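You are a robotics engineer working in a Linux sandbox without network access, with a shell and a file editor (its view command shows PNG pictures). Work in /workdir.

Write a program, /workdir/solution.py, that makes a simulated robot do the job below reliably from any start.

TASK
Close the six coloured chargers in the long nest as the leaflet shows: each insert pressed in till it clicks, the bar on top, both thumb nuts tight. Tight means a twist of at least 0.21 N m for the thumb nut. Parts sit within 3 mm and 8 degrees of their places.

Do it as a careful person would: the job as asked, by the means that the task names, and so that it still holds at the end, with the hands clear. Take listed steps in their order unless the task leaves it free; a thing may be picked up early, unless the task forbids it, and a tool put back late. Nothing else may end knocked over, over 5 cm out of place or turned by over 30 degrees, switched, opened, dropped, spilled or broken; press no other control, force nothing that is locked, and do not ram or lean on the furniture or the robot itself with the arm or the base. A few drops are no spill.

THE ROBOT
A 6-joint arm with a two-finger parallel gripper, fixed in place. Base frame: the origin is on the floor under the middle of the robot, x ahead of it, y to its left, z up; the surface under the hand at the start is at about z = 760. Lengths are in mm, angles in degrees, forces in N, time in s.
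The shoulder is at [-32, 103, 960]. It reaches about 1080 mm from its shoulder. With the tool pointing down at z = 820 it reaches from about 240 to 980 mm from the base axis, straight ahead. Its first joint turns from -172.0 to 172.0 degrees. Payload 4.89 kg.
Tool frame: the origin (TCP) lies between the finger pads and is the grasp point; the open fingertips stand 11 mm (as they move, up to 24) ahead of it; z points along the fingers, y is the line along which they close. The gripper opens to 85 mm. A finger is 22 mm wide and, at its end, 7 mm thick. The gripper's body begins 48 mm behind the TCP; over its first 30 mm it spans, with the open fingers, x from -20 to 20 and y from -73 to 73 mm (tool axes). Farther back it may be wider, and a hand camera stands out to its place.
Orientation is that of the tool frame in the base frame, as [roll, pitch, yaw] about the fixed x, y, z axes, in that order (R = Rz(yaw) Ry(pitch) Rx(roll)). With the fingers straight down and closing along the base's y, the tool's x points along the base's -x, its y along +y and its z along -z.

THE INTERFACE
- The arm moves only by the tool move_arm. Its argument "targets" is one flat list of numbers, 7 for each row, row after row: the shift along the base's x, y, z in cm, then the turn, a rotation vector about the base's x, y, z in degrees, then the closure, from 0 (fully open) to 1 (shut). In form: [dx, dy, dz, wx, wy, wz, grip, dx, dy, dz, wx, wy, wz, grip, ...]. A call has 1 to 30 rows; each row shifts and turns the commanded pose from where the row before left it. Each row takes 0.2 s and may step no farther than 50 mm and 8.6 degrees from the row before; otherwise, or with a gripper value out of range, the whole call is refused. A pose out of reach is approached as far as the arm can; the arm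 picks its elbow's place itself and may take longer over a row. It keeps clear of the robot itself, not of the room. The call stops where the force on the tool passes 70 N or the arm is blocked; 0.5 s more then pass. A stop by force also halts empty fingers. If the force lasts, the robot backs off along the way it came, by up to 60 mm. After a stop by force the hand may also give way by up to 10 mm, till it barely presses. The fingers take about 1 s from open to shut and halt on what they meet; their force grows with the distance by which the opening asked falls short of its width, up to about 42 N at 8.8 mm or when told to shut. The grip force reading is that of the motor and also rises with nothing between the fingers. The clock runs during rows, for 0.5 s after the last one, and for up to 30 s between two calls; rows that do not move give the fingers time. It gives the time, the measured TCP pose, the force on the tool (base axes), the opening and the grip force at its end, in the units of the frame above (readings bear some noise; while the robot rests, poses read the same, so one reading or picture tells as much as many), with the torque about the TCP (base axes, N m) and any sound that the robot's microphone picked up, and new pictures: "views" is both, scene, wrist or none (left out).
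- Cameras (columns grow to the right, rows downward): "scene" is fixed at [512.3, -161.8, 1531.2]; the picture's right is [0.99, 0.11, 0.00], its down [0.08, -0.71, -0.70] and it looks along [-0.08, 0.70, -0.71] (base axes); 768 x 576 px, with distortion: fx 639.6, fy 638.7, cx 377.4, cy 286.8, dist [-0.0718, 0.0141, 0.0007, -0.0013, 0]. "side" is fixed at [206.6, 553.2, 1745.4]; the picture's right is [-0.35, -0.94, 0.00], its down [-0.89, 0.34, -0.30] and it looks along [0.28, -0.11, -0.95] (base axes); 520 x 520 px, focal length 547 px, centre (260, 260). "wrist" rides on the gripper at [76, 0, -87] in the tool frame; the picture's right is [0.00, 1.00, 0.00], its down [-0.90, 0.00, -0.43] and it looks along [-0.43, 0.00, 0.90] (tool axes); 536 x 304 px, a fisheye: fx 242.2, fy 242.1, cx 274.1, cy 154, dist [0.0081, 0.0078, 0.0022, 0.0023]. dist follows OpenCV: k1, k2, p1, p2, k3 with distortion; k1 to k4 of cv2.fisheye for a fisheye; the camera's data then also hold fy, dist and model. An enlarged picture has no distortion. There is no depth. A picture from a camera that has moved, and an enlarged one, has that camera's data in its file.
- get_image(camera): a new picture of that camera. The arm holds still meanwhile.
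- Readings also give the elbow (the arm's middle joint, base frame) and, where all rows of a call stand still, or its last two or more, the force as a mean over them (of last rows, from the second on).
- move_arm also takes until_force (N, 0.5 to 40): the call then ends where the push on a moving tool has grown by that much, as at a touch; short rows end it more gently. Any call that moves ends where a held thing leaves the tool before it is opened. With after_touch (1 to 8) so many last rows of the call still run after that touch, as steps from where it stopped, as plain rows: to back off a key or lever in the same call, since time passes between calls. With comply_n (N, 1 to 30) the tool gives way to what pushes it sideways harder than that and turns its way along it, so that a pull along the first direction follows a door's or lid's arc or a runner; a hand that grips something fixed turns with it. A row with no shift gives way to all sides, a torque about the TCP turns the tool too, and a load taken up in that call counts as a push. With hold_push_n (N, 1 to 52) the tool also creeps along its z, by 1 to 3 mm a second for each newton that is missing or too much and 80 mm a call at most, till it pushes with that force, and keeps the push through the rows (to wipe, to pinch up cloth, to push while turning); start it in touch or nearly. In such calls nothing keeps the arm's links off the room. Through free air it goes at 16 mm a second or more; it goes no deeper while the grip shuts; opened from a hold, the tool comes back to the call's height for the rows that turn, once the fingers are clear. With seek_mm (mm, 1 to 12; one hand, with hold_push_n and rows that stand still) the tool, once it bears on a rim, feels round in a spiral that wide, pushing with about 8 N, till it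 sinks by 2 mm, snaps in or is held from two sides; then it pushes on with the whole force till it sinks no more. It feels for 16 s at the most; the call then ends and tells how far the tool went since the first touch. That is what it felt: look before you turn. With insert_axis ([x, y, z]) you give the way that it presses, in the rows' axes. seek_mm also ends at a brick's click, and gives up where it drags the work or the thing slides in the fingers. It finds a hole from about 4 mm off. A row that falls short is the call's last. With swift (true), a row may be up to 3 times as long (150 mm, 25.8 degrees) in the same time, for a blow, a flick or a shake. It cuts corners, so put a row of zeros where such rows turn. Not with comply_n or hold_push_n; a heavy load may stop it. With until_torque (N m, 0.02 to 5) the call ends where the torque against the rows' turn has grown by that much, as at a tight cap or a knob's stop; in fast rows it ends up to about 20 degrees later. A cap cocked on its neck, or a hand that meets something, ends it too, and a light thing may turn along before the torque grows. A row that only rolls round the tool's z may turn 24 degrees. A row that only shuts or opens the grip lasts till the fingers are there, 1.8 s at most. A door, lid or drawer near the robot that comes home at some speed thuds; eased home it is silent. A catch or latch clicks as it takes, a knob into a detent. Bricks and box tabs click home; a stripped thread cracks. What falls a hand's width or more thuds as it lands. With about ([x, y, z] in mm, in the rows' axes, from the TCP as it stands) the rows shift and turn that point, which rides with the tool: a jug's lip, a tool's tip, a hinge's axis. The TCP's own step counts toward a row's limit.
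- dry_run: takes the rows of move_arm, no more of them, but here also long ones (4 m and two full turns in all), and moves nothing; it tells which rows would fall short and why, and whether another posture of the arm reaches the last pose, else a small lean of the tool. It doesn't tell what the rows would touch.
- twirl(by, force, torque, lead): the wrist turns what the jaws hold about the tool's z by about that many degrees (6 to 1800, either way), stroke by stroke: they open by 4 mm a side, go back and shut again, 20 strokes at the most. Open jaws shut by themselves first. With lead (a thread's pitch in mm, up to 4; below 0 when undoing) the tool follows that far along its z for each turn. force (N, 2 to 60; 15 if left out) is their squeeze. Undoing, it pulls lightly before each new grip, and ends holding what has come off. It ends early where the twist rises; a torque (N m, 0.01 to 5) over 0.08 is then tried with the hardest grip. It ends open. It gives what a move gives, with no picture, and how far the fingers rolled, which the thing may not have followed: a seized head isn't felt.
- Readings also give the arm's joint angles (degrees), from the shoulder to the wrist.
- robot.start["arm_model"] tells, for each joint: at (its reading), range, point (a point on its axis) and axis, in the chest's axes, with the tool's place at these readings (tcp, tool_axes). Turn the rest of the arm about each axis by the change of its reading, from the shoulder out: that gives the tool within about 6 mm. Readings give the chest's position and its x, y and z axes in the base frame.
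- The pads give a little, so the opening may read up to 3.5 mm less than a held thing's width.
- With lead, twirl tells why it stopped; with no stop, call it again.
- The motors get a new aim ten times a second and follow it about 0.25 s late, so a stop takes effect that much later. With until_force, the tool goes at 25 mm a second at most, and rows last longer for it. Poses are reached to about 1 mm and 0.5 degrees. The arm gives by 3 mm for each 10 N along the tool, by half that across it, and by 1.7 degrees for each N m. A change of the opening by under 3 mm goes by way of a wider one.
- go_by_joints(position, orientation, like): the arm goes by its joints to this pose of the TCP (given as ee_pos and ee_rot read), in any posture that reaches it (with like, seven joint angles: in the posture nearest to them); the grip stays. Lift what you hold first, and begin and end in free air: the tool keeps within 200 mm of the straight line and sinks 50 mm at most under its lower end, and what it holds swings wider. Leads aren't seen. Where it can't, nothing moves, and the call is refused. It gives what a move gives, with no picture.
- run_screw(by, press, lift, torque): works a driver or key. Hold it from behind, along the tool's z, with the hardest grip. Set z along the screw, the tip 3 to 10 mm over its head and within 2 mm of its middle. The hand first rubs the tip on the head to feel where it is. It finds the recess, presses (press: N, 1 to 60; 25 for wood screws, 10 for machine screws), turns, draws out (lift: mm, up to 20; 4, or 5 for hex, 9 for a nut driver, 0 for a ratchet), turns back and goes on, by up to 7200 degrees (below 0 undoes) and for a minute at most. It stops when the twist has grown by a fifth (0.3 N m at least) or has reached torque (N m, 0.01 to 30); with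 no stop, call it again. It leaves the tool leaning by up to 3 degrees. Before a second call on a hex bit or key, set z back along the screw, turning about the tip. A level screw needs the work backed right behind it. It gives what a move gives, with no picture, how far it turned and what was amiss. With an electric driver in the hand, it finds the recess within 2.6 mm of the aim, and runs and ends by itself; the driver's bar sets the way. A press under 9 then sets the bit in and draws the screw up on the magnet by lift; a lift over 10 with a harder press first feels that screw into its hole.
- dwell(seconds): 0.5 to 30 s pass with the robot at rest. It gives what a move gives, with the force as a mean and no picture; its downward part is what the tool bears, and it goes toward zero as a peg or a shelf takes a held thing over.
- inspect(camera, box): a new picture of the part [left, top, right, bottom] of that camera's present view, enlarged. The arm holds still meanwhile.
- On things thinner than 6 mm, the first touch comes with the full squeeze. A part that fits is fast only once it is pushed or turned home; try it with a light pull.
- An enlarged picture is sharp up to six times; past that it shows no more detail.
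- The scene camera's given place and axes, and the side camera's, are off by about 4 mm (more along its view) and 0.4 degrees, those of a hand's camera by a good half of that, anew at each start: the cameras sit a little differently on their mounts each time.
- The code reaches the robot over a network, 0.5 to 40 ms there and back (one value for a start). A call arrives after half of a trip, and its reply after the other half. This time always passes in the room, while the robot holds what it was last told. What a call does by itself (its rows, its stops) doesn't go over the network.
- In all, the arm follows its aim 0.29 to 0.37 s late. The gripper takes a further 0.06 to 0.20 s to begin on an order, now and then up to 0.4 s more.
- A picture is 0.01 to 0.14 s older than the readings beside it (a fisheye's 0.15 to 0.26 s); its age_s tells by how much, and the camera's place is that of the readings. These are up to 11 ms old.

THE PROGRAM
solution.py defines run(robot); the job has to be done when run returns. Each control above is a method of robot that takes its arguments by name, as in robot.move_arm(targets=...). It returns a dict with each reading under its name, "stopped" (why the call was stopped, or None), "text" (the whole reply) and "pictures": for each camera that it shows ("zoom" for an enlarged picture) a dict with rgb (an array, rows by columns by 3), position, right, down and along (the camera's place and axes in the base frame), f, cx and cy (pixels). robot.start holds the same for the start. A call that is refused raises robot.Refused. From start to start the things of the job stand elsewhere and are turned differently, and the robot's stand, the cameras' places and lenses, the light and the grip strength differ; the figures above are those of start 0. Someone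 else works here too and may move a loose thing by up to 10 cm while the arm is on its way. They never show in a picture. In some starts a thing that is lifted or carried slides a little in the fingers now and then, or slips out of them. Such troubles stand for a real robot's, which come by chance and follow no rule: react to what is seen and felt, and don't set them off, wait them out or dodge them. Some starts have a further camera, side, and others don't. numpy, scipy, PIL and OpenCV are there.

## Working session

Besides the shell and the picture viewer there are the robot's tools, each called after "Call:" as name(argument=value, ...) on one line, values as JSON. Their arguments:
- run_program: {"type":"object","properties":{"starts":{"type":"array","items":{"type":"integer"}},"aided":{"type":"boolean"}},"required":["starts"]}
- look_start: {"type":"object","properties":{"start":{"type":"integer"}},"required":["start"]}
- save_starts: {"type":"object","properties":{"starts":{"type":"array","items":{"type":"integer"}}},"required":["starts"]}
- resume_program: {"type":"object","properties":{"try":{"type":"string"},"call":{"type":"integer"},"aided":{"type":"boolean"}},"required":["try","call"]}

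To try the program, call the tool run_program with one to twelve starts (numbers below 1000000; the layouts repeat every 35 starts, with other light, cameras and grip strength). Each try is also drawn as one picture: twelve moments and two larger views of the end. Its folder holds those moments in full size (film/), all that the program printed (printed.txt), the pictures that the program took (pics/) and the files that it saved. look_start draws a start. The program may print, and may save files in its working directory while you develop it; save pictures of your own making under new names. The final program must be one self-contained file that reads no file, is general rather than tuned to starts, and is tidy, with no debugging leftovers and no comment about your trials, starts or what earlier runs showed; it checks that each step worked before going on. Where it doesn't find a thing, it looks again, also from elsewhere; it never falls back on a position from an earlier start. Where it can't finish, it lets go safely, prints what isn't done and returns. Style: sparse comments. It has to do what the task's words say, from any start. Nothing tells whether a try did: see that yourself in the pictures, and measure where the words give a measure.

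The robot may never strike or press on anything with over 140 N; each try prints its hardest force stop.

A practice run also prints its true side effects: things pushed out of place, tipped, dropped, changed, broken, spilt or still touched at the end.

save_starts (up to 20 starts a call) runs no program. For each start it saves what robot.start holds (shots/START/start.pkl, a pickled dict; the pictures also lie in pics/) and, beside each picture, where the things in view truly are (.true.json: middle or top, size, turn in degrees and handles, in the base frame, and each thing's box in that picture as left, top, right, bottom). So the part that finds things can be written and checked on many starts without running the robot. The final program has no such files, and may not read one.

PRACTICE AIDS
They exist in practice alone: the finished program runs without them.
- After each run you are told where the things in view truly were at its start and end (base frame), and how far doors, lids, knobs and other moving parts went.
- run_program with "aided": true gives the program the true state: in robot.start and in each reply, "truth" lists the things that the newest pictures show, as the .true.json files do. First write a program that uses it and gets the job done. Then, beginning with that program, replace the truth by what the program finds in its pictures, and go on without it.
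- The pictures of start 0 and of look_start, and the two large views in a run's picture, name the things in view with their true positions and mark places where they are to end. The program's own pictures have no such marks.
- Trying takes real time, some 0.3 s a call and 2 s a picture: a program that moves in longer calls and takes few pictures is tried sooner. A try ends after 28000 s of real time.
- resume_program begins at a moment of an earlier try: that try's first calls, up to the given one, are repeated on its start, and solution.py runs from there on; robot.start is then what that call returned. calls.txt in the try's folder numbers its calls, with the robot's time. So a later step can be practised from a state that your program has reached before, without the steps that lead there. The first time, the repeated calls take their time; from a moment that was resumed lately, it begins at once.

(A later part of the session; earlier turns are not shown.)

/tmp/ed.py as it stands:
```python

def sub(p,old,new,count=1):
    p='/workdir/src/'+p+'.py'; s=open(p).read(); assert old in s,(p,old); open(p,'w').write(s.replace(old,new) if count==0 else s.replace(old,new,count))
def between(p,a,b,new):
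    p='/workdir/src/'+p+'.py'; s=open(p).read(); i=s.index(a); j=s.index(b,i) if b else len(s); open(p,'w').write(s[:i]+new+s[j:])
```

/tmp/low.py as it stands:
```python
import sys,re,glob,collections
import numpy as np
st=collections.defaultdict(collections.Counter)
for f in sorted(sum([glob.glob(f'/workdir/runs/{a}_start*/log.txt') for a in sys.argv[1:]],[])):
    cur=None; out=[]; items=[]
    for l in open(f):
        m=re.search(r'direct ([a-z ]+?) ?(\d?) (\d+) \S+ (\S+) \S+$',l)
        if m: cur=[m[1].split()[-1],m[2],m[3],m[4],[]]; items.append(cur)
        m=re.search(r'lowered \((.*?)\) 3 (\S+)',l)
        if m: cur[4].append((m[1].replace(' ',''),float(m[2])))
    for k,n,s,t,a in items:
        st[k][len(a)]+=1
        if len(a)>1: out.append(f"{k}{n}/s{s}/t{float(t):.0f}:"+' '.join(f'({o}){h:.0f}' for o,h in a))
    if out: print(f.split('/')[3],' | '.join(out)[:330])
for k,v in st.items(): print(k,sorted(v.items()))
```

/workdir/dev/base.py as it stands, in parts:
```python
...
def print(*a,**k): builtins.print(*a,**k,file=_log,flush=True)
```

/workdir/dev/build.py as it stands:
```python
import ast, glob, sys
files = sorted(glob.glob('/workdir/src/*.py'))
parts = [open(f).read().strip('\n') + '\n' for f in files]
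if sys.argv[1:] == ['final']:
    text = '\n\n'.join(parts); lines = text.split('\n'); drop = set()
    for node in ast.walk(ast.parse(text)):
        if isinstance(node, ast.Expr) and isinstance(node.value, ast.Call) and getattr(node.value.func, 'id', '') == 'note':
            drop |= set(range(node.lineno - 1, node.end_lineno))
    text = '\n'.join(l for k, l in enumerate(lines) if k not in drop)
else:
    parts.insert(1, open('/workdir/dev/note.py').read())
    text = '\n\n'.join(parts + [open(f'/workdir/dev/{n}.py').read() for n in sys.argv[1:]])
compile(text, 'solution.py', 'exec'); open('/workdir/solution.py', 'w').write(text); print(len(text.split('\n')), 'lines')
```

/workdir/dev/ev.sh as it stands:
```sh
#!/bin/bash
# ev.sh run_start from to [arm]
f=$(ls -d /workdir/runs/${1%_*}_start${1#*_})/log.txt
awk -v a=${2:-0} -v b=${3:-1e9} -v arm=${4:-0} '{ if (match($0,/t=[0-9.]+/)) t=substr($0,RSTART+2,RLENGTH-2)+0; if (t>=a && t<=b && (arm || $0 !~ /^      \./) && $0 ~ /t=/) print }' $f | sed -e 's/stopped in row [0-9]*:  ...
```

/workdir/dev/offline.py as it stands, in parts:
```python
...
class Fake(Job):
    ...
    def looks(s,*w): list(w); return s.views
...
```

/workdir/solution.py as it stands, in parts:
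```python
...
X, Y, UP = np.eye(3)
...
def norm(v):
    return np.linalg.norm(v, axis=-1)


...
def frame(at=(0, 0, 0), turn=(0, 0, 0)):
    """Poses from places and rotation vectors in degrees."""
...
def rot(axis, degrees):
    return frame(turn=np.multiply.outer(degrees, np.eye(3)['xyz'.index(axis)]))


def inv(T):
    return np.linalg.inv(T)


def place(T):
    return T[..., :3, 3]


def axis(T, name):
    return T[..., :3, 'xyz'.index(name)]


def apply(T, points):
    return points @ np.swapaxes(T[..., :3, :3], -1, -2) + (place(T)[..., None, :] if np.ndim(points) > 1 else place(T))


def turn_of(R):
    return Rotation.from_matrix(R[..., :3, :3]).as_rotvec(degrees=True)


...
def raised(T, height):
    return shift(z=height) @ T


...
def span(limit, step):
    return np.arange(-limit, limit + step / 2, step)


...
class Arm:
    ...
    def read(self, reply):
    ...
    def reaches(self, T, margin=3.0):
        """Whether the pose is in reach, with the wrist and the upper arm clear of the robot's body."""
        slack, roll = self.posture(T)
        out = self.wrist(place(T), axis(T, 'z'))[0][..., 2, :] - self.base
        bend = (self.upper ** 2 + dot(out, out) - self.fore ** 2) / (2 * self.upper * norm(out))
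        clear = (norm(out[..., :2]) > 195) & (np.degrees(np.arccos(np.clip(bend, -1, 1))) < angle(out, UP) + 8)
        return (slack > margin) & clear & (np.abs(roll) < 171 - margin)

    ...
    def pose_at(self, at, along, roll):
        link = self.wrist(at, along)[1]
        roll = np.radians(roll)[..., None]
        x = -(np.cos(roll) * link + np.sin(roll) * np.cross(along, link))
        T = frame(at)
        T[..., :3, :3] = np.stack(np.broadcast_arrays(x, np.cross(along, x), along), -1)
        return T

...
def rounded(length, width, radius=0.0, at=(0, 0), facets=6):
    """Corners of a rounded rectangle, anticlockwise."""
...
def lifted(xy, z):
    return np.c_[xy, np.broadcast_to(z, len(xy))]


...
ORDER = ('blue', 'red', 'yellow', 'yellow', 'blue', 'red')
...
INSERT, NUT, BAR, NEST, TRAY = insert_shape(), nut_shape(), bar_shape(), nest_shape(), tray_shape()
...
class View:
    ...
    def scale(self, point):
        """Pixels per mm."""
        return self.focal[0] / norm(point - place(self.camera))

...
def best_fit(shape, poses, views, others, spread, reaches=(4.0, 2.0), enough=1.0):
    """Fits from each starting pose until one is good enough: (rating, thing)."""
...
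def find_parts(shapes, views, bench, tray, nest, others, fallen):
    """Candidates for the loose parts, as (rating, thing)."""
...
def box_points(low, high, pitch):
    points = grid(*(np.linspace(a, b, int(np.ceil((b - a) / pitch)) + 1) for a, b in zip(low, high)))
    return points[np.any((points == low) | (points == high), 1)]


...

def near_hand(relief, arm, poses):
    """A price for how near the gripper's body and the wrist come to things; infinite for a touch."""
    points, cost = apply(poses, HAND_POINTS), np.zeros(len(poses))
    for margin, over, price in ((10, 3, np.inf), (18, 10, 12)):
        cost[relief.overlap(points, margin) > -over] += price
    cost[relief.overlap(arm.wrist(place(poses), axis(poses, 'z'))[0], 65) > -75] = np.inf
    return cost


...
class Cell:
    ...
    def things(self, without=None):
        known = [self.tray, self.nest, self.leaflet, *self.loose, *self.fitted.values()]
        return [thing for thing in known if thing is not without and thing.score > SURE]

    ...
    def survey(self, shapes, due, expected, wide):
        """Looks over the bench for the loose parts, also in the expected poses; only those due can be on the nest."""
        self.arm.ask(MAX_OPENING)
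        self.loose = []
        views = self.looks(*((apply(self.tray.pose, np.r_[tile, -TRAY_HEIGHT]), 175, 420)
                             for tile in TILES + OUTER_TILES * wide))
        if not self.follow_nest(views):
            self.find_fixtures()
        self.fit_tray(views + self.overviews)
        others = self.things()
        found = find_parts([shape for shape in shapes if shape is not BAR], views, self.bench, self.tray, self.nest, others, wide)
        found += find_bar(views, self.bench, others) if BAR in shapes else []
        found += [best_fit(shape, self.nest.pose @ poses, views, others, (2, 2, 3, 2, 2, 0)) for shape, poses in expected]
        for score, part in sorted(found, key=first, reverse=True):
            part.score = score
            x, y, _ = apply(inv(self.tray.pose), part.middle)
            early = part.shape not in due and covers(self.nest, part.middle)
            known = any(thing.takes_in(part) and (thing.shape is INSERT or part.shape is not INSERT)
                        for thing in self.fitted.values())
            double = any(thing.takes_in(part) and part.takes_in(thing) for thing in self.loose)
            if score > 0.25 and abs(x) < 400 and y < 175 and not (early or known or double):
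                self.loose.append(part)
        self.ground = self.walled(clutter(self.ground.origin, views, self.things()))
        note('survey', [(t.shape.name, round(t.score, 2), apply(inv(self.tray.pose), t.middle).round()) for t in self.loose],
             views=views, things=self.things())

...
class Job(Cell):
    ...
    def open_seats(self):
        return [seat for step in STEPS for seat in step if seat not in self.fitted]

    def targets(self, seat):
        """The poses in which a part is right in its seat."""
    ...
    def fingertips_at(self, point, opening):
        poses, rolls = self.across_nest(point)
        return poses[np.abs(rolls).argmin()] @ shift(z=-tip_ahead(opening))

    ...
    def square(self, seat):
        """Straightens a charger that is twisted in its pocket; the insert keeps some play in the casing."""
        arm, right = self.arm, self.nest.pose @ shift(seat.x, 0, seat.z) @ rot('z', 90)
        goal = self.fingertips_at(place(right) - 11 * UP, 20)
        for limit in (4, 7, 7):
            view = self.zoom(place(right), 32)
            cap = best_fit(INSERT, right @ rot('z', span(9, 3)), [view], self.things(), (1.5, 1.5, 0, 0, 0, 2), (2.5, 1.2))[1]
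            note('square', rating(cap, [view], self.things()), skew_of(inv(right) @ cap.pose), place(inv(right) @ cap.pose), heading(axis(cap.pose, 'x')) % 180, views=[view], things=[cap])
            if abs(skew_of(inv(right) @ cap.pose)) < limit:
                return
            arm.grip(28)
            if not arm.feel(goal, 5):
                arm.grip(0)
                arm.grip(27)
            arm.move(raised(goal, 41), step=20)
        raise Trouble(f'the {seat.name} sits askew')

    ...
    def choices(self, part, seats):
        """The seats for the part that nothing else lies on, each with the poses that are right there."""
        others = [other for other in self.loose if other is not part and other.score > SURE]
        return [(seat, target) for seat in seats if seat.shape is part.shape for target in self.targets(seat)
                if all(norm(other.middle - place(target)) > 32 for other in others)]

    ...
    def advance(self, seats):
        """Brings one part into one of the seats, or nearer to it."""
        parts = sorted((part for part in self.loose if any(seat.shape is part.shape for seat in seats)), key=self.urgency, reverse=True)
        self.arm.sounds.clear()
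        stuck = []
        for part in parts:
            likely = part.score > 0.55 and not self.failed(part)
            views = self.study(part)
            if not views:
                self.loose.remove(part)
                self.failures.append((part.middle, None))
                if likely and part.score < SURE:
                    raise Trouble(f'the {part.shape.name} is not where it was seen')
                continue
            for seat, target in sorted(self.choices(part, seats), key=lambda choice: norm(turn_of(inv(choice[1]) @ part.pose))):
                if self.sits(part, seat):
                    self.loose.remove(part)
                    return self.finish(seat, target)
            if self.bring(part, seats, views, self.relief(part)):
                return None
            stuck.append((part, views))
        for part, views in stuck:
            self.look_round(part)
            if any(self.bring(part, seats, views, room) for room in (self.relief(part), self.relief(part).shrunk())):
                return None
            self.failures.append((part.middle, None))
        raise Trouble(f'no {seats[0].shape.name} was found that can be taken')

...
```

```bash
cd /workdir; for s in 52 48 46 51; do echo == $s; W=150 dev/ev.sh 037_$s | grep -e park -e 'direct insert' -e TROUBLE -e 'study insert' -e 'look round' | sed -e 's/truth ins//' ; done; python3 /tmp/low.py 037
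```

```text
== 52
t=230 TROUBLE no blue casing was found that can be taken
t=302 [029] study insert 0.8 [700.25 565.6 787.82] 0.04 |  [ 0.25 -0.4 -1.18] yaw 45.0 tilt 0
t=302 direct insert 6 0 3.93 0.04 28.0
t=348 [034] study insert 0.85 [667.49 598.05 788.02] 0.11 |  [-0.51 0.05 -0.98] yaw 45.0 tilt 0
t=348 direct insert 5 0 3.95 0.11 28.0
t=396 [039] study insert 0.82 [765.13 500.26 787.97] 0.25 |  [ 0.13 -0.74 -1.03] yaw 45.0 tilt 0
t=396 direct insert 4 0 3.99 0.25 28.0
t=444 [044] study insert 0.88 [602.4 663.1 788.25] 0.12 |  [ 0.4 0.1 -0.75] yaw 45.0 tilt 0
t=444 direct insert 3 0 3.95 0.12 28.0
t=494 [049] study insert 0.72 [716.09 709.9 777.19] 6.98 |  [ 1.09 0.9 -1.81] yaw 136.0 tilt 8
t=494 direct insert 1 1 28.07 18.56 49.0
t=551 [055] study insert 0.09 [363.73 748.33 771.49] 133.34 | truth thumb nut [-186.27 79.33 -21.51] yaw -45.0 tilt 0
t=568 [056] study insert 0.11 [880.32 468.58 777.22] 9.65 | truth thumb nut [ 75.32 -14.42 -18.78] yaw 69.0 tilt 0
t=584 [057] study insert 0.68 [779.07 671.86 766.64] 87.46 |  [ 0.07 -0.14 -0.36] yaw 132.0 tilt 87
t=584 park 2 21.02 521.02 22.54 41.6 [443.13 533.44 768.56]
t=617 [059] study insert 0.62 [443.24 552.6 766.85] 87.4 |  [ 0.24 -0.4 -0.15] yaw 1.0 tilt 87
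t=617 park 2 53.72 57.64 27.41 41.6 [322.81 560.14 799.65]
t=652 [061] study insert 0.68 [324.64 556.45 777.86] 8.26 |  [-0.36 0.45 -1.14] yaw -80.0 tilt 8
t=652 direct insert 2 0 6.39 8.26 28.0
== 48
t=252 [028] study insert 0.86 [658.66 465.74 787.83] 0.37 |  [-0.34 0.74 -1.17] yaw 45.0 tilt 0
t=252 direct insert 1 0 4.03 0.37 28.0
t=292 [033] study insert 0.85 [495.98 628.33 787.72] 0.12 |  [-0.02 0.33 -1.28] yaw 45.0 tilt 0
t=292 direct insert 2 0 3.95 0.12 28.0
t=334 [038] study insert 0.69 [463.02 774.4 780.6 ] 179.63 |  [19.02 63.4 13.6 ] yaw -110.0 tilt 87
t=341 [039] study insert 0.61 [409.99 848.36 780.46] 179.72 |  [-34.01 137.36 13.46] yaw -110.0 tilt 87
t=350 [040] study insert 0.2 [758.45 211.66 775.22] 14.94 | truth thumb nut [ 93.45 -201.34 -17.78] yaw -45.0 tilt 0
t=367 [041] study insert 0.6 [443.79 711.09 767.47] 87.79 |  [-0.21 0.09 0.47] yaw -110.0 tilt 87
t=367 park 2 16.92 516.92 2.36 41.6 [213.12 537.13 768.58]
t=385 TROUBLE stopped in row 26: the held thing left the tool; the commanded pose is now the measured one
t=418 [044] study insert 0.07 [476.37 407.09 812.11] 29.02 | truth closing nest [24.37 30.09 6.11] yaw -55.0 tilt 0
t=435 [045] study insert 0.11 [507.4 333.12 810.3 ] 14.47 | truth blue casing [22.4 2.12 14.3 ] yaw -145.0 tilt 0
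t=454 [046] study insert 0.64 [278.35 548.04 767.23] 87.56 |  [-0.65 0.04 0.23] yaw 66.0 tilt 87
t=454 park 2 1.46 501.46 2.44 41.6 [250.47 534.44 768.53]
t=481 [048] study insert 0.65 [245.15 553.6 767.28] 87.7 |  [0.15 0.6 0.28] yaw 17.0 tilt 87
t=481 park 2 33.81 37.73 27.7 41.6 [244.85 553.35 799.78]
t=516 [050] study insert 0.67 [244.28 577.31 767.3 ] 87.58 |  [0.28 0.31 0.3 ] yaw -180.0 tilt 87
t=516 park 2 33.77 37.69 27.58 41.6 [237.77 503.86 799.78]
t=558 [052] study insert 0.69 [234.35 504.15 778.14] 8.27 |  [ 0.35 0.15 -0.86] yaw 175.0 tilt 8
t=558 direct insert 3 0 6.4 8.27 28.0
t=597 [057] study insert 0.15 [487. 319.05 807.45] 36.32 | truth blue casing [ 2. -11.95 11.45] yaw -145.0 tilt 0
t=615 [058] study insert 0.12 [636.22 709.77 783.55] 40.91 |  [19.22 20.77 16.55] yaw -47.0 tilt 87
t=629 [059] study insert 0.18 [515.72 873.8 781.69] 35.3 |  [-101.28 184.8 14.69] yaw -47.0 tilt 87
t=648 [060] study insert 0.62 [616.77 689.23 767.44] 87.06 |  [-0.23 0.23 0.44] yaw -47.0 tilt 87
t=648 park 2 49.77 549.77 2.95 42.04 [250.46 534.45 768.85]
t=678 [062] study insert 0.66 [244.15 554.86 767.29] 87.5 |  [ 0.15 -0.14 0.29] yaw 16.0 tilt 87
t=678 park 2 33.75 37.66 27.5 41.6 [244.85 553.35 799.78]
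t=714 [064] study insert 0.7 [241.86 552.91 778.25] 8.21 |  [-0.14 -0.09 -0.75] yaw 178.0 tilt 8
t=714 direct insert 4 0 6.38 8.21 28.0
t=758 [069] study insert 0.69 [706.58 606.51 767.11] 87.57 |  [-0.42 0.51 0.11] yaw 146.0 tilt 87
t=758 park 1 93.98 593.98 4.96 45.5 [229. 541.61 768.52]
t=764 TROUBLE the fingers met something above the insert
t=803 [072] study insert 0.11 [817.8 334.23 782.48] 34.76 | truth thumb nut [152.8 -78.77 -10.52] yaw -45.0 tilt 0
t=819 [073] study insert 0.1 [815.3 388.35 776.72] 16.16 | truth thumb nut [150.3 -24.65 -16.28] yaw -45.0 tilt 0
t=836 [074] study insert 0.12 [603.58 749.6 785.18] 17.2 |  [-60.42 114.6 18.18] yaw -57.0 tilt 87
t=853 [075] study insert 0.09 [812.15 436.6 780.56] 26.34 | truth thumb nut [147.15 23.6 -12.44] yaw -45.0 tilt 0
t=872 [076] study insert 0.69 [706.84 606.63 767.51] 87.58 |  [-0.16 0.63 0.51] yaw 146.0 tilt 87
t=872 park 1 130.65 630.65 9.42 45.5 [250.92 534.84 768.52]
t=886 TROUBLE stopped in row 22: the held thing left the tool; the commanded pose is now the measured one
t=958 [079] study insert 0.18 [622.89 741.25 780.32] 12.03 |  [-41.11 106.25 13.32] yaw -57.0 tilt 87
t=979 [080] study insert 0.2 [803.61 232.23 774.96] 24.49 | truth thumb nut [ 138.61 -180.77 -18.04] yaw -45.0 tilt 0
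t=997 [081] study insert 0.62 [663.79 635.06 767.7 ] 86.94 |  [-0.21 0.06 0.7 ] yaw -57.0 tilt 87
t=997 park 2 1.89 501.89 3.15 41.6 [222.26 492.48 769.08]
t=1026 [083] study insert 0.62 [238.33 504.66 767.25] 87.32 |  [-0.67 -0.34 0.25] yaw -54.0 tilt 87
t=1026 park 2 33.7 37.61 27.32 41.6 [231.26 454.44 799.78]
t=1060 [085] study insert 0.71 [228.4 452.59 778.3 ] 7.8 |  [-0.6 0.59 -0.7 ] yaw -146.0 tilt 8
t=1060 direct insert 5 0 6.26 7.8 28.0
t=1106 [090] study insert 0.62 [307.67 594.58 766.91] 87.56 |  [-0.33 -0.42 -0.09] yaw 31.0 tilt 87
t=1106 park 2 1.47 501.47 2.45 41.6 [264.82 548.59 768.55]
t=1132 [092] study insert 0.63 [259.83 568.18 767.18] 87.46 |  [-0.17 0.18 0.18] yaw 16.0 tilt 87
t=1132 park 2 33.74 37.65 27.46 41.6 [188.82 496.85 799.78]
t=1163 [094] study insert 0.7 [191.4 498.82 777.35] 7.97 |  [ 0.4 -0.18 -1.65] yaw 42.0 tilt 8
t=1163 direct insert 6 0 6.31 7.97 28.0
== 46
t=268 [029] study insert 0.83 [664.13 460.13 787.88] 0.94 |  [-0.87 0.13 -1.12] yaw 45.0 tilt 0
t=268 direct insert 6 0 4.2 0.94 28.0
t=309 [034] study insert 0.86 [696.77 427.33 787.64] 0.53 |  [-0.23 0.33 -1.36] yaw 45.0 tilt 0
t=309 direct insert 5 0 4.07 0.53 28.0
t=357 [039] study insert 0.86 [631.92 491.99 787.4 ] 0.22 |  [-0.08 -0.01 -1.6 ] yaw 45.0 tilt 0
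t=357 direct insert 4 0 3.98 0.22 28.0
t=396 [044] study insert 0.87 [566.79 557.23 787.63] 0.09 |  [-0.21 0.23 -1.37] yaw 45.0 tilt 0
t=396 direct insert 3 0 3.94 0.09 28.0
t=436 [049] study insert 0.78 [729.12 395. 787.71] 1.33 |  [-0.88 0. -1.29] yaw 45.0 tilt 0
t=436 direct insert 2 0 4.31 1.33 28.0
t=485 [055] study insert 0.55 [533.63 703.3 779.34] 179.84 | truth thumb nut [ 18.63 140.3 -13.66] yaw -45.0 tilt 0
t=495 [056] study insert 0.63 [480.78 777.56 780.14] 179.54 | truth thumb nut [-34.22 214.56 -12.86] yaw -45.0 tilt 0
t=506 [057] study insert 0.14 [909.71 275.34 778.49] 36.94 | truth thumb nut [174.71 -66.66 -14.51] yaw -45.0 tilt 0
t=522 [058] study insert 0.15 [316.75 654.72 781.52] 153.51 | truth thumb nut [-198.25 91.72 -11.48] yaw -45.0 tilt 0
t=539 [059] study insert 0.14 [939.37 279.45 789.04] 44.52 | truth thumb nut [204.37 -62.55 -3.96] yaw -45.0 tilt 0
t=556 [060] study insert 0.69 [734.11 573.07 766.58] 87.61 |  [ 0.11 0.07 -0.42] yaw 124.0 tilt 87
t=556 park 2 1.43 501.43 2.39 41.6 [372.18 434.95 767.76]
t=587 [062] study insert 0.62 [371.45 454.35 766.82] 87.64 |  [-0.55 0.35 -0.18] yaw 0.0 tilt 87
t=587 park 2 33.79 37.71 27.64 41.6 [371.99 454.68 799.07]
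t=594 TROUBLE the insert is no longer there
t=627 [065] study insert 0.17 [502.3 323.47 809.95] 11.63 | truth blue casing [ -8.7 -16.53 13.95] yaw 27.0 tilt 0
t=643 [066] study insert 0.12 [822.83 333.51 776.62] 20.36 | truth thumb nut [ 87.83 -8.49 -16.38] yaw -45.0 tilt 0
t=660 [067] study insert 0.31 [693.2 670.32 776.16] 28.18 | truth clamp bar [ -1.8 147.32 -15.84] yaw -45.0 tilt 0
t=673 [068] study insert 0.2 [719.05 627.48 779.82] 13.85 | truth clamp bar [ 24.05 104.48 -12.18] yaw -45.0 tilt 0
t=686 [069] study insert 0.07 [589.52 266.82 807.03] 16.96 | truth closing nest [35.52 11.82 1.03] yaw -63.0 tilt 0
t=704 [070] study insert 0.13 [887.64 310.42 781.94] 29.64 | truth thumb nut [152.64 -31.58 -11.06] yaw -45.0 tilt 0
t=723 [071] study insert 0.62 [336.91 411.08 766.81] 87.56 |  [-0.09 0.08 -0.19] yaw 6.0 tilt 87
t=723 park 2 33.77 37.68 27.56 41.6 [330.15 412.25 799.07]
t=758 [073] study insert 0.66 [326.82 410.28 778.33] 7.93 |  [-0.18 0.28 -0.67] yaw -158.0 tilt 8
t=758 direct insert 1 0 6.29 7.93 28.0
== 51
t=253 [028] study insert 0.87 [667.32 598.86 787.62] 0.54 |  [ 0.32 0.86 -1.38] yaw 45.0 tilt 0
t=253 direct insert 1 0 4.08 0.54 28.0
t=293 [033] study insert 0.85 [634.73 631.34 787.08] 0.93 |  [-0.27 0.34 -1.92] yaw 45.0 tilt 0
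t=293 direct insert 2 0 4.2 0.93 28.0
t=333 [038] study insert 0.88 [602.13 663.87 787.46] 0.12 |  [ 0.13 -0.13 -1.54] yaw 45.0 tilt 0
t=333 direct insert 3 0 3.95 0.12 28.0
t=374 [043] study insert 0.12 [961.22 448.46 787.72] 30.36 | truth thumb nut [176.22 -7.54 -8.28] yaw -62.0 tilt 0
t=389 [044] study insert 0.62 [569.19 809.91 779.34] 179.22 | truth thumb nut [ 32.19 155.91 -16.66] yaw 15.0 tilt 0
t=398 [045] study insert 0.61 [627.33 410.61 766.8 ] 87.9 |  [ 0.33 -0.39 -0.2 ] yaw -123.0 tilt 87
t=398 park 2 1.26 501.26 2.1 41.6 [687.71 282.36 767.55]
t=442 [047] study insert 0.65 [697.27 299.95 766.49] 87.61 |  [ 0.27 -0.05 -0.51] yaw -30.0 tilt 87
t=442 park 2 33.78 37.7 27.61 41.6 [683.4 285.33 798.97]
t=476 [049] study insert 0.7 [680.55 285.95 777.62] 7.73 |  [ 0.55 -0.05 -1.38] yaw 170.0 tilt 8
t=476 direct insert 4 0 6.23 7.73 28.0
t=518 [054] study insert 0.62 [582.87 369.78 766.62] 87.62 |  [-0.13 -0.22 -0.38] yaw -55.0 tilt 87
t=518 park 2 33.79 37.7 27.63 41.6 [605.6 334.8 798.97]
t=552 [056] study insert 0.68 [602.2 333.4 777.45] 8.14 |  [ 0.2 0.4 -1.55] yaw 175.0 tilt 8
t=552 direct insert 5 0 6.36 8.14 28.0
t=603 [061] study insert 0.59 [844.62 591.38 766.83] 87.7 |  [-0.38 0.38 -0.17] yaw 49.0 tilt 87
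t=603 park 3 38.44 538.44 20.74 51.0 [660.16 322.81 767.77]
t=635 [063] study insert 0.63 [655.61 342.71 766.3 ] 87.59 |  [-0.39 -0.29 -0.7 ] yaw 15.0 tilt 87
t=635 park 2 33.78 37.69 27.59 41.6 [655.09 341.89 798.97]
t=669 [065] study insert 0.71 [654.09 363.16 766.22] 87.53 |  [ 0.09 0.16 -0.78] yaw 177.0 tilt 87
t=669 park 2 39.26 43.17 27.53 41.6 [591.46 320.65 798.97]
t=708 [067] study insert 0.65 [571.73 313.06 766.12] 87.74 |  [-0.27 0.06 -0.88] yaw -71.0 tilt 87
t=708 park 2 39.32 43.24 27.74 41.6 [591.46 320.65 798.97]
t=746 [069] study insert 0.7 [592.18 316.91 777.53] 7.72 |  [-0.82 -0.09 -1.47] yaw -75.0 tilt 8
t=746 direct insert 6 0 6.23 7.72 28.0
037_start46 casing5/s0/t0:(0,0)14 (2,0)-1
casing [(1, 23), (2, 1)]
insert [(1, 24)]
bar [(1, 4)]
nut [(1, 8)]
```

```bash
cd /workdir; python3 dev/build.py final; python3 -m pyflakes solution.py 2>&1 | head; awk 'length>125' solution.py | wc -l; awk 'length>128 {print FILENAME": "FNR": "length}' solution.py; grep -n '#' solution.py; python3 - <<'E'
import ast,re,collections
src=open('/workdir/solution.py').read(); t=ast.parse(src)
words=collections.Counter(re.findall(r'[A-Za-z_]\w*',src))
for n in ast.walk(t):
    if isinstance(n,(ast.FunctionDef,ast.ClassDef)) and words[n.name]<2: print('unused',n.name)
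    if isinstance(n,ast.FunctionDef):
        st={x.id for x in ast.walk(n) if isinstance(x,ast.Name) and isinstance(x.ctx,ast.Store)}|{a.arg for a in n.args.args}
        ld={x.id for x in ast.walk(n) if isinstance(x,ast.Name) and isinstance(x.ctx,ast.Load)}
        u=st-ld-{'_','self'}
        if u: print(n.name,u)
for n in t.body:
    if isinstance(n,ast.Assign):
        for x in ast.walk(n.targets[0]):
            if isinstance(x,ast.Name) and words[x.id]<2: print('unused',x.id)
E
for s in 52 48 46 51; do tail -1 runs/037_start$s/log.txt | cut -c1-60; grep -a -o 'cpu=[0-9]*' runs/037_start$s/log.txt | tail -1; done; nproc; uptime
```

```text
1728 lines
python3.13: No module named pyflakes
9
solution.py: 1081: 130
solution.py: 1293: 130
solution.py: 1614: 136
solution.py: 1707: 131
108:# ---------------------------------------------------------------- arm
205:                # The controller rounds each row, so the aim is kept by the rounded rows.
229:            # Slow moves leave little friction error, so they show where the controller's aim is.
244:# ---------------------------------------------------------------- shapes
501:# ---------------------------------------------------------------- pictures
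582:# ---------------------------------------------------------------- fitting shapes to pictures
780:# ---------------------------------------------------------------- finding things
907:# ---------------------------------------------------------------- free space
997:# ---------------------------------------------------------------- grasps
1158:# ---------------------------------------------------------------- looking
1351:            # Something else, or an insert of the stock, which stands on its cap: it is still in the way.
1361:# ---------------------------------------------------------------- the job
      . t=1210.6 [630.0, 387.8, 1050.7] [-179.9, -18.0, -113
cpu=82
      . t=1707.0 [487.9, 403.0, 1050.4] [179.8, -18.1, -145.
cpu=228
      . t=1318.1 [593.4, 274.7, 1050.0] [179.9, -18.3, -152.
cpu=145
      . t=1283.3 [480.1, 584.1, 1050.9] [-180.0, -18.0, -123
cpu=83
2
 13:21:03 up  1:22,  0 users,  load average: 0.00, 0.00, 0.14
```

```bash
cd /workdir; awk 'length>124 {print FNR": "$0}' solution.py
```

```text
1016: HAND_POINTS = np.concatenate([box_points((-20, -72, -95), (20, 72, -55), 21), box_points((65, -16, -115), (97, 16, -84), 17),
1081:         free = (short < leeway + 0.4) & (tilt < 67 - margin) & arm.reaches(poses, margin) & arm.reaches(raised(poses, 50), margin)
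1220:         poses = arm.pose_at(point + back * distance * scale[:, None], -back, roll) @ rot('y', pitch) @ frame(-place(self.eye))
1269:         views = self.looks(*((apply(nest.pose, 70 * along * X), 110, 270, UP + 0.5 * across * axis(nest.pose, 'y'), None, rolls)
1293:         found = find_parts([shape for shape in shapes if shape is not BAR], views, self.bench, self.tray, self.nest, others, wide)
1375: STEPS = [[Seat(f'{colour} casing {k + 1}', CASINGS[colour], POCKETS[k], 24, (33, 10, 3.5)) for k, colour in enumerate(ORDER)],
1544:             cap = best_fit(INSERT, right @ rot('z', span(9, 3)), [view], self.things(), (1.5, 1.5, 0, 0, 0, 2), (2.5, 1.2))[1]
1614:         parts = sorted((part for part in self.loose if any(seat.shape is part.shape for seat in seats)), key=self.urgency, reverse=True)
1626:             for seat, target in sorted(self.choices(part, seats), key=lambda choice: norm(turn_of(inv(choice[1]) @ part.pose))):
1707:                     self.survey({seat.shape for seat in self.open_seats()}, {seat.shape for seat in seats}, expected, troubles > 1)
```

```bash
cd /workdir; cat > /tmp/q13.py <<'E'
exec(open('/tmp/ed.py').read())
between('g_grasp',"HAND_POINTS = ","\n\n\ndef near_hand","""HAND_POINTS = np.concatenate([box_points((-20, -72, -95), (20, 72, -55), 21),
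                              box_points((65, -16, -115), (97, 16, -84), 17),
                              box_points((-55, -25, -121), (-33, 25, -85), 19),
                              *(lifted(rounded(86, 86, 43, facets=4), z) for z in range(-85, -190, -20))])""")
sub('g_grasp',"""(tilt < 67 - margin) & arm.reaches(poses, margin) & arm.reaches(raised(poses, 50), margin)
""","""(tilt < 67 - margin)
        free &= arm.reaches(poses, margin) & arm.reaches(raised(poses, 50), margin)
""")
sub('h_cell',"""        poses = arm.pose_at(point + back * distance * scale[:, None], -back, roll) @ rot('y', pitch) @ frame(-place(self.eye))
""","""        eyes = point + back * distance * scale[:, None]
        poses = arm.pose_at(eyes, -back, roll) @ rot('y', pitch) @ frame(-place(self.eye))
""")
sub('h_cell',"""        views = self.looks(*((apply(nest.pose, 70 * along * X), 110, 270, UP + 0.5 * across * axis(nest.pose, 'y'), None, rolls)
""","""        sideways = 0.5 * axis(nest.pose, 'y')
        views = self.looks(*((apply(nest.pose, 70 * along * X), 110, 270, UP + across * sideways, None, rolls)
""")
sub('h_cell',"""        others = self.things()
        found = find_parts([shape for shape in shapes if shape is not BAR], views,""","""        others, small = self.things(), [shape for shape in shapes if shape is not BAR]
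        found = find_parts(small, views,""")
sub('i_job',"""24, (33, 10, 3.5)) for k, colour in enumerate(ORDER)],""","""24, (33, 10, 3.5))
          for k, colour in enumerate(ORDER)],""")
sub('i_job',"""            cap = best_fit(INSERT, right @ rot('z', span(9, 3)), [view],""","""            cap = best_fit(INSERT, twists, [view],""")
sub('i_job',"""        goal = self.fingertips_at(place(right) - 11 * UP, 20)
""","""        goal, twists = self.fingertips_at(place(right) - 11 * UP, 20), right @ rot('z', span(9, 3))
""")
sub('i_job',"""        parts = sorted((part for part in self.loose if any(seat.shape is part.shape for seat in seats)), key=self.urgency, reverse=True)
""","""        parts = [part for part in self.loose if any(seat.shape is part.shape for seat in seats)]
""")
sub('i_job',"""        for part in parts:
            likely""","""        for part in sorted(parts, key=self.urgency, reverse=True):
            likely""")
sub('i_job',"""            for seat, target in sorted(self.choices(part, seats), key=lambda choice: norm(turn_of(inv(choice[1]) @ part.pose))):
""","""            choices = self.choices(part, seats)
            for seat, target in sorted(choices, key=lambda choice: norm(turn_of(inv(choice[1]) @ part.pose))):
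""")
sub('i_job',"""                    self.survey({seat.shape for seat in self.open_seats()}, {seat.shape for seat in seats}, expected, troubles > 1)
""","""                    wanted, due = ({seat.shape for seat in group} for group in (self.open_seats(), seats))
                    self.survey(wanted, due, expected, troubles > 1)
""")
E
python3 /tmp/q13.py; python3 dev/build.py final; rm -rf /tmp/src_038; cp -r src /tmp/src_038; awk 'length>124' solution.py | wc -l; grep -c 'note(' solution.py; python3 dev/offline.py 036_46 035_48 2>&1 | cut -c1-160
```

```text
1735 lines
0
0
036_46 survey 12s [('yel', 0.69), ('ins', 0.69), ('blu', 0.63), ('red', 0.52), ('ins', 0.5), ('ins', 0.47), ('ins', 0.31), ('ins', 0.28), ('ins', 0.27)] 16
     park 2 1.9 47.9 3.1 41.6 [372.16 434.92 768.25] cpu 1.6
     direct insert 1 1 46.1 26.9 49.0 cpu 0.1
035_48 survey 12s [('red', 0.68), ('ins', 0.65), ('red', 0.6), ('blu', 0.57), ('ins', 0.53), ('ins', 0.53), ('ins', 0.52), ('ins', 0.51), ('ins', 0.51), ('ins',
     park 2 22.1 68.6 6.8 35.1 [251.   534.85 768.97] cpu 2.3
     direct insert 4 1 46.5 41.8 49.0 cpu 0.1
     park 2 42.4 88.9 3.1 41.6 [229.54 542.03 768.95] cpu 1.9
     direct insert 5 1 46.6 41.9 49.0 cpu 0.1
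     park 1 86.1 132.5 10.1 49.0 [229.55 542.03 769.18] cpu 2.0
     direct insert 1 1 46.5 46.6 49.0 cpu 0.1
     look round [ -2. 124. -20.]
     look round [-240.   80.   -9.]
  TROUBLE no insert was found that can be taken
```

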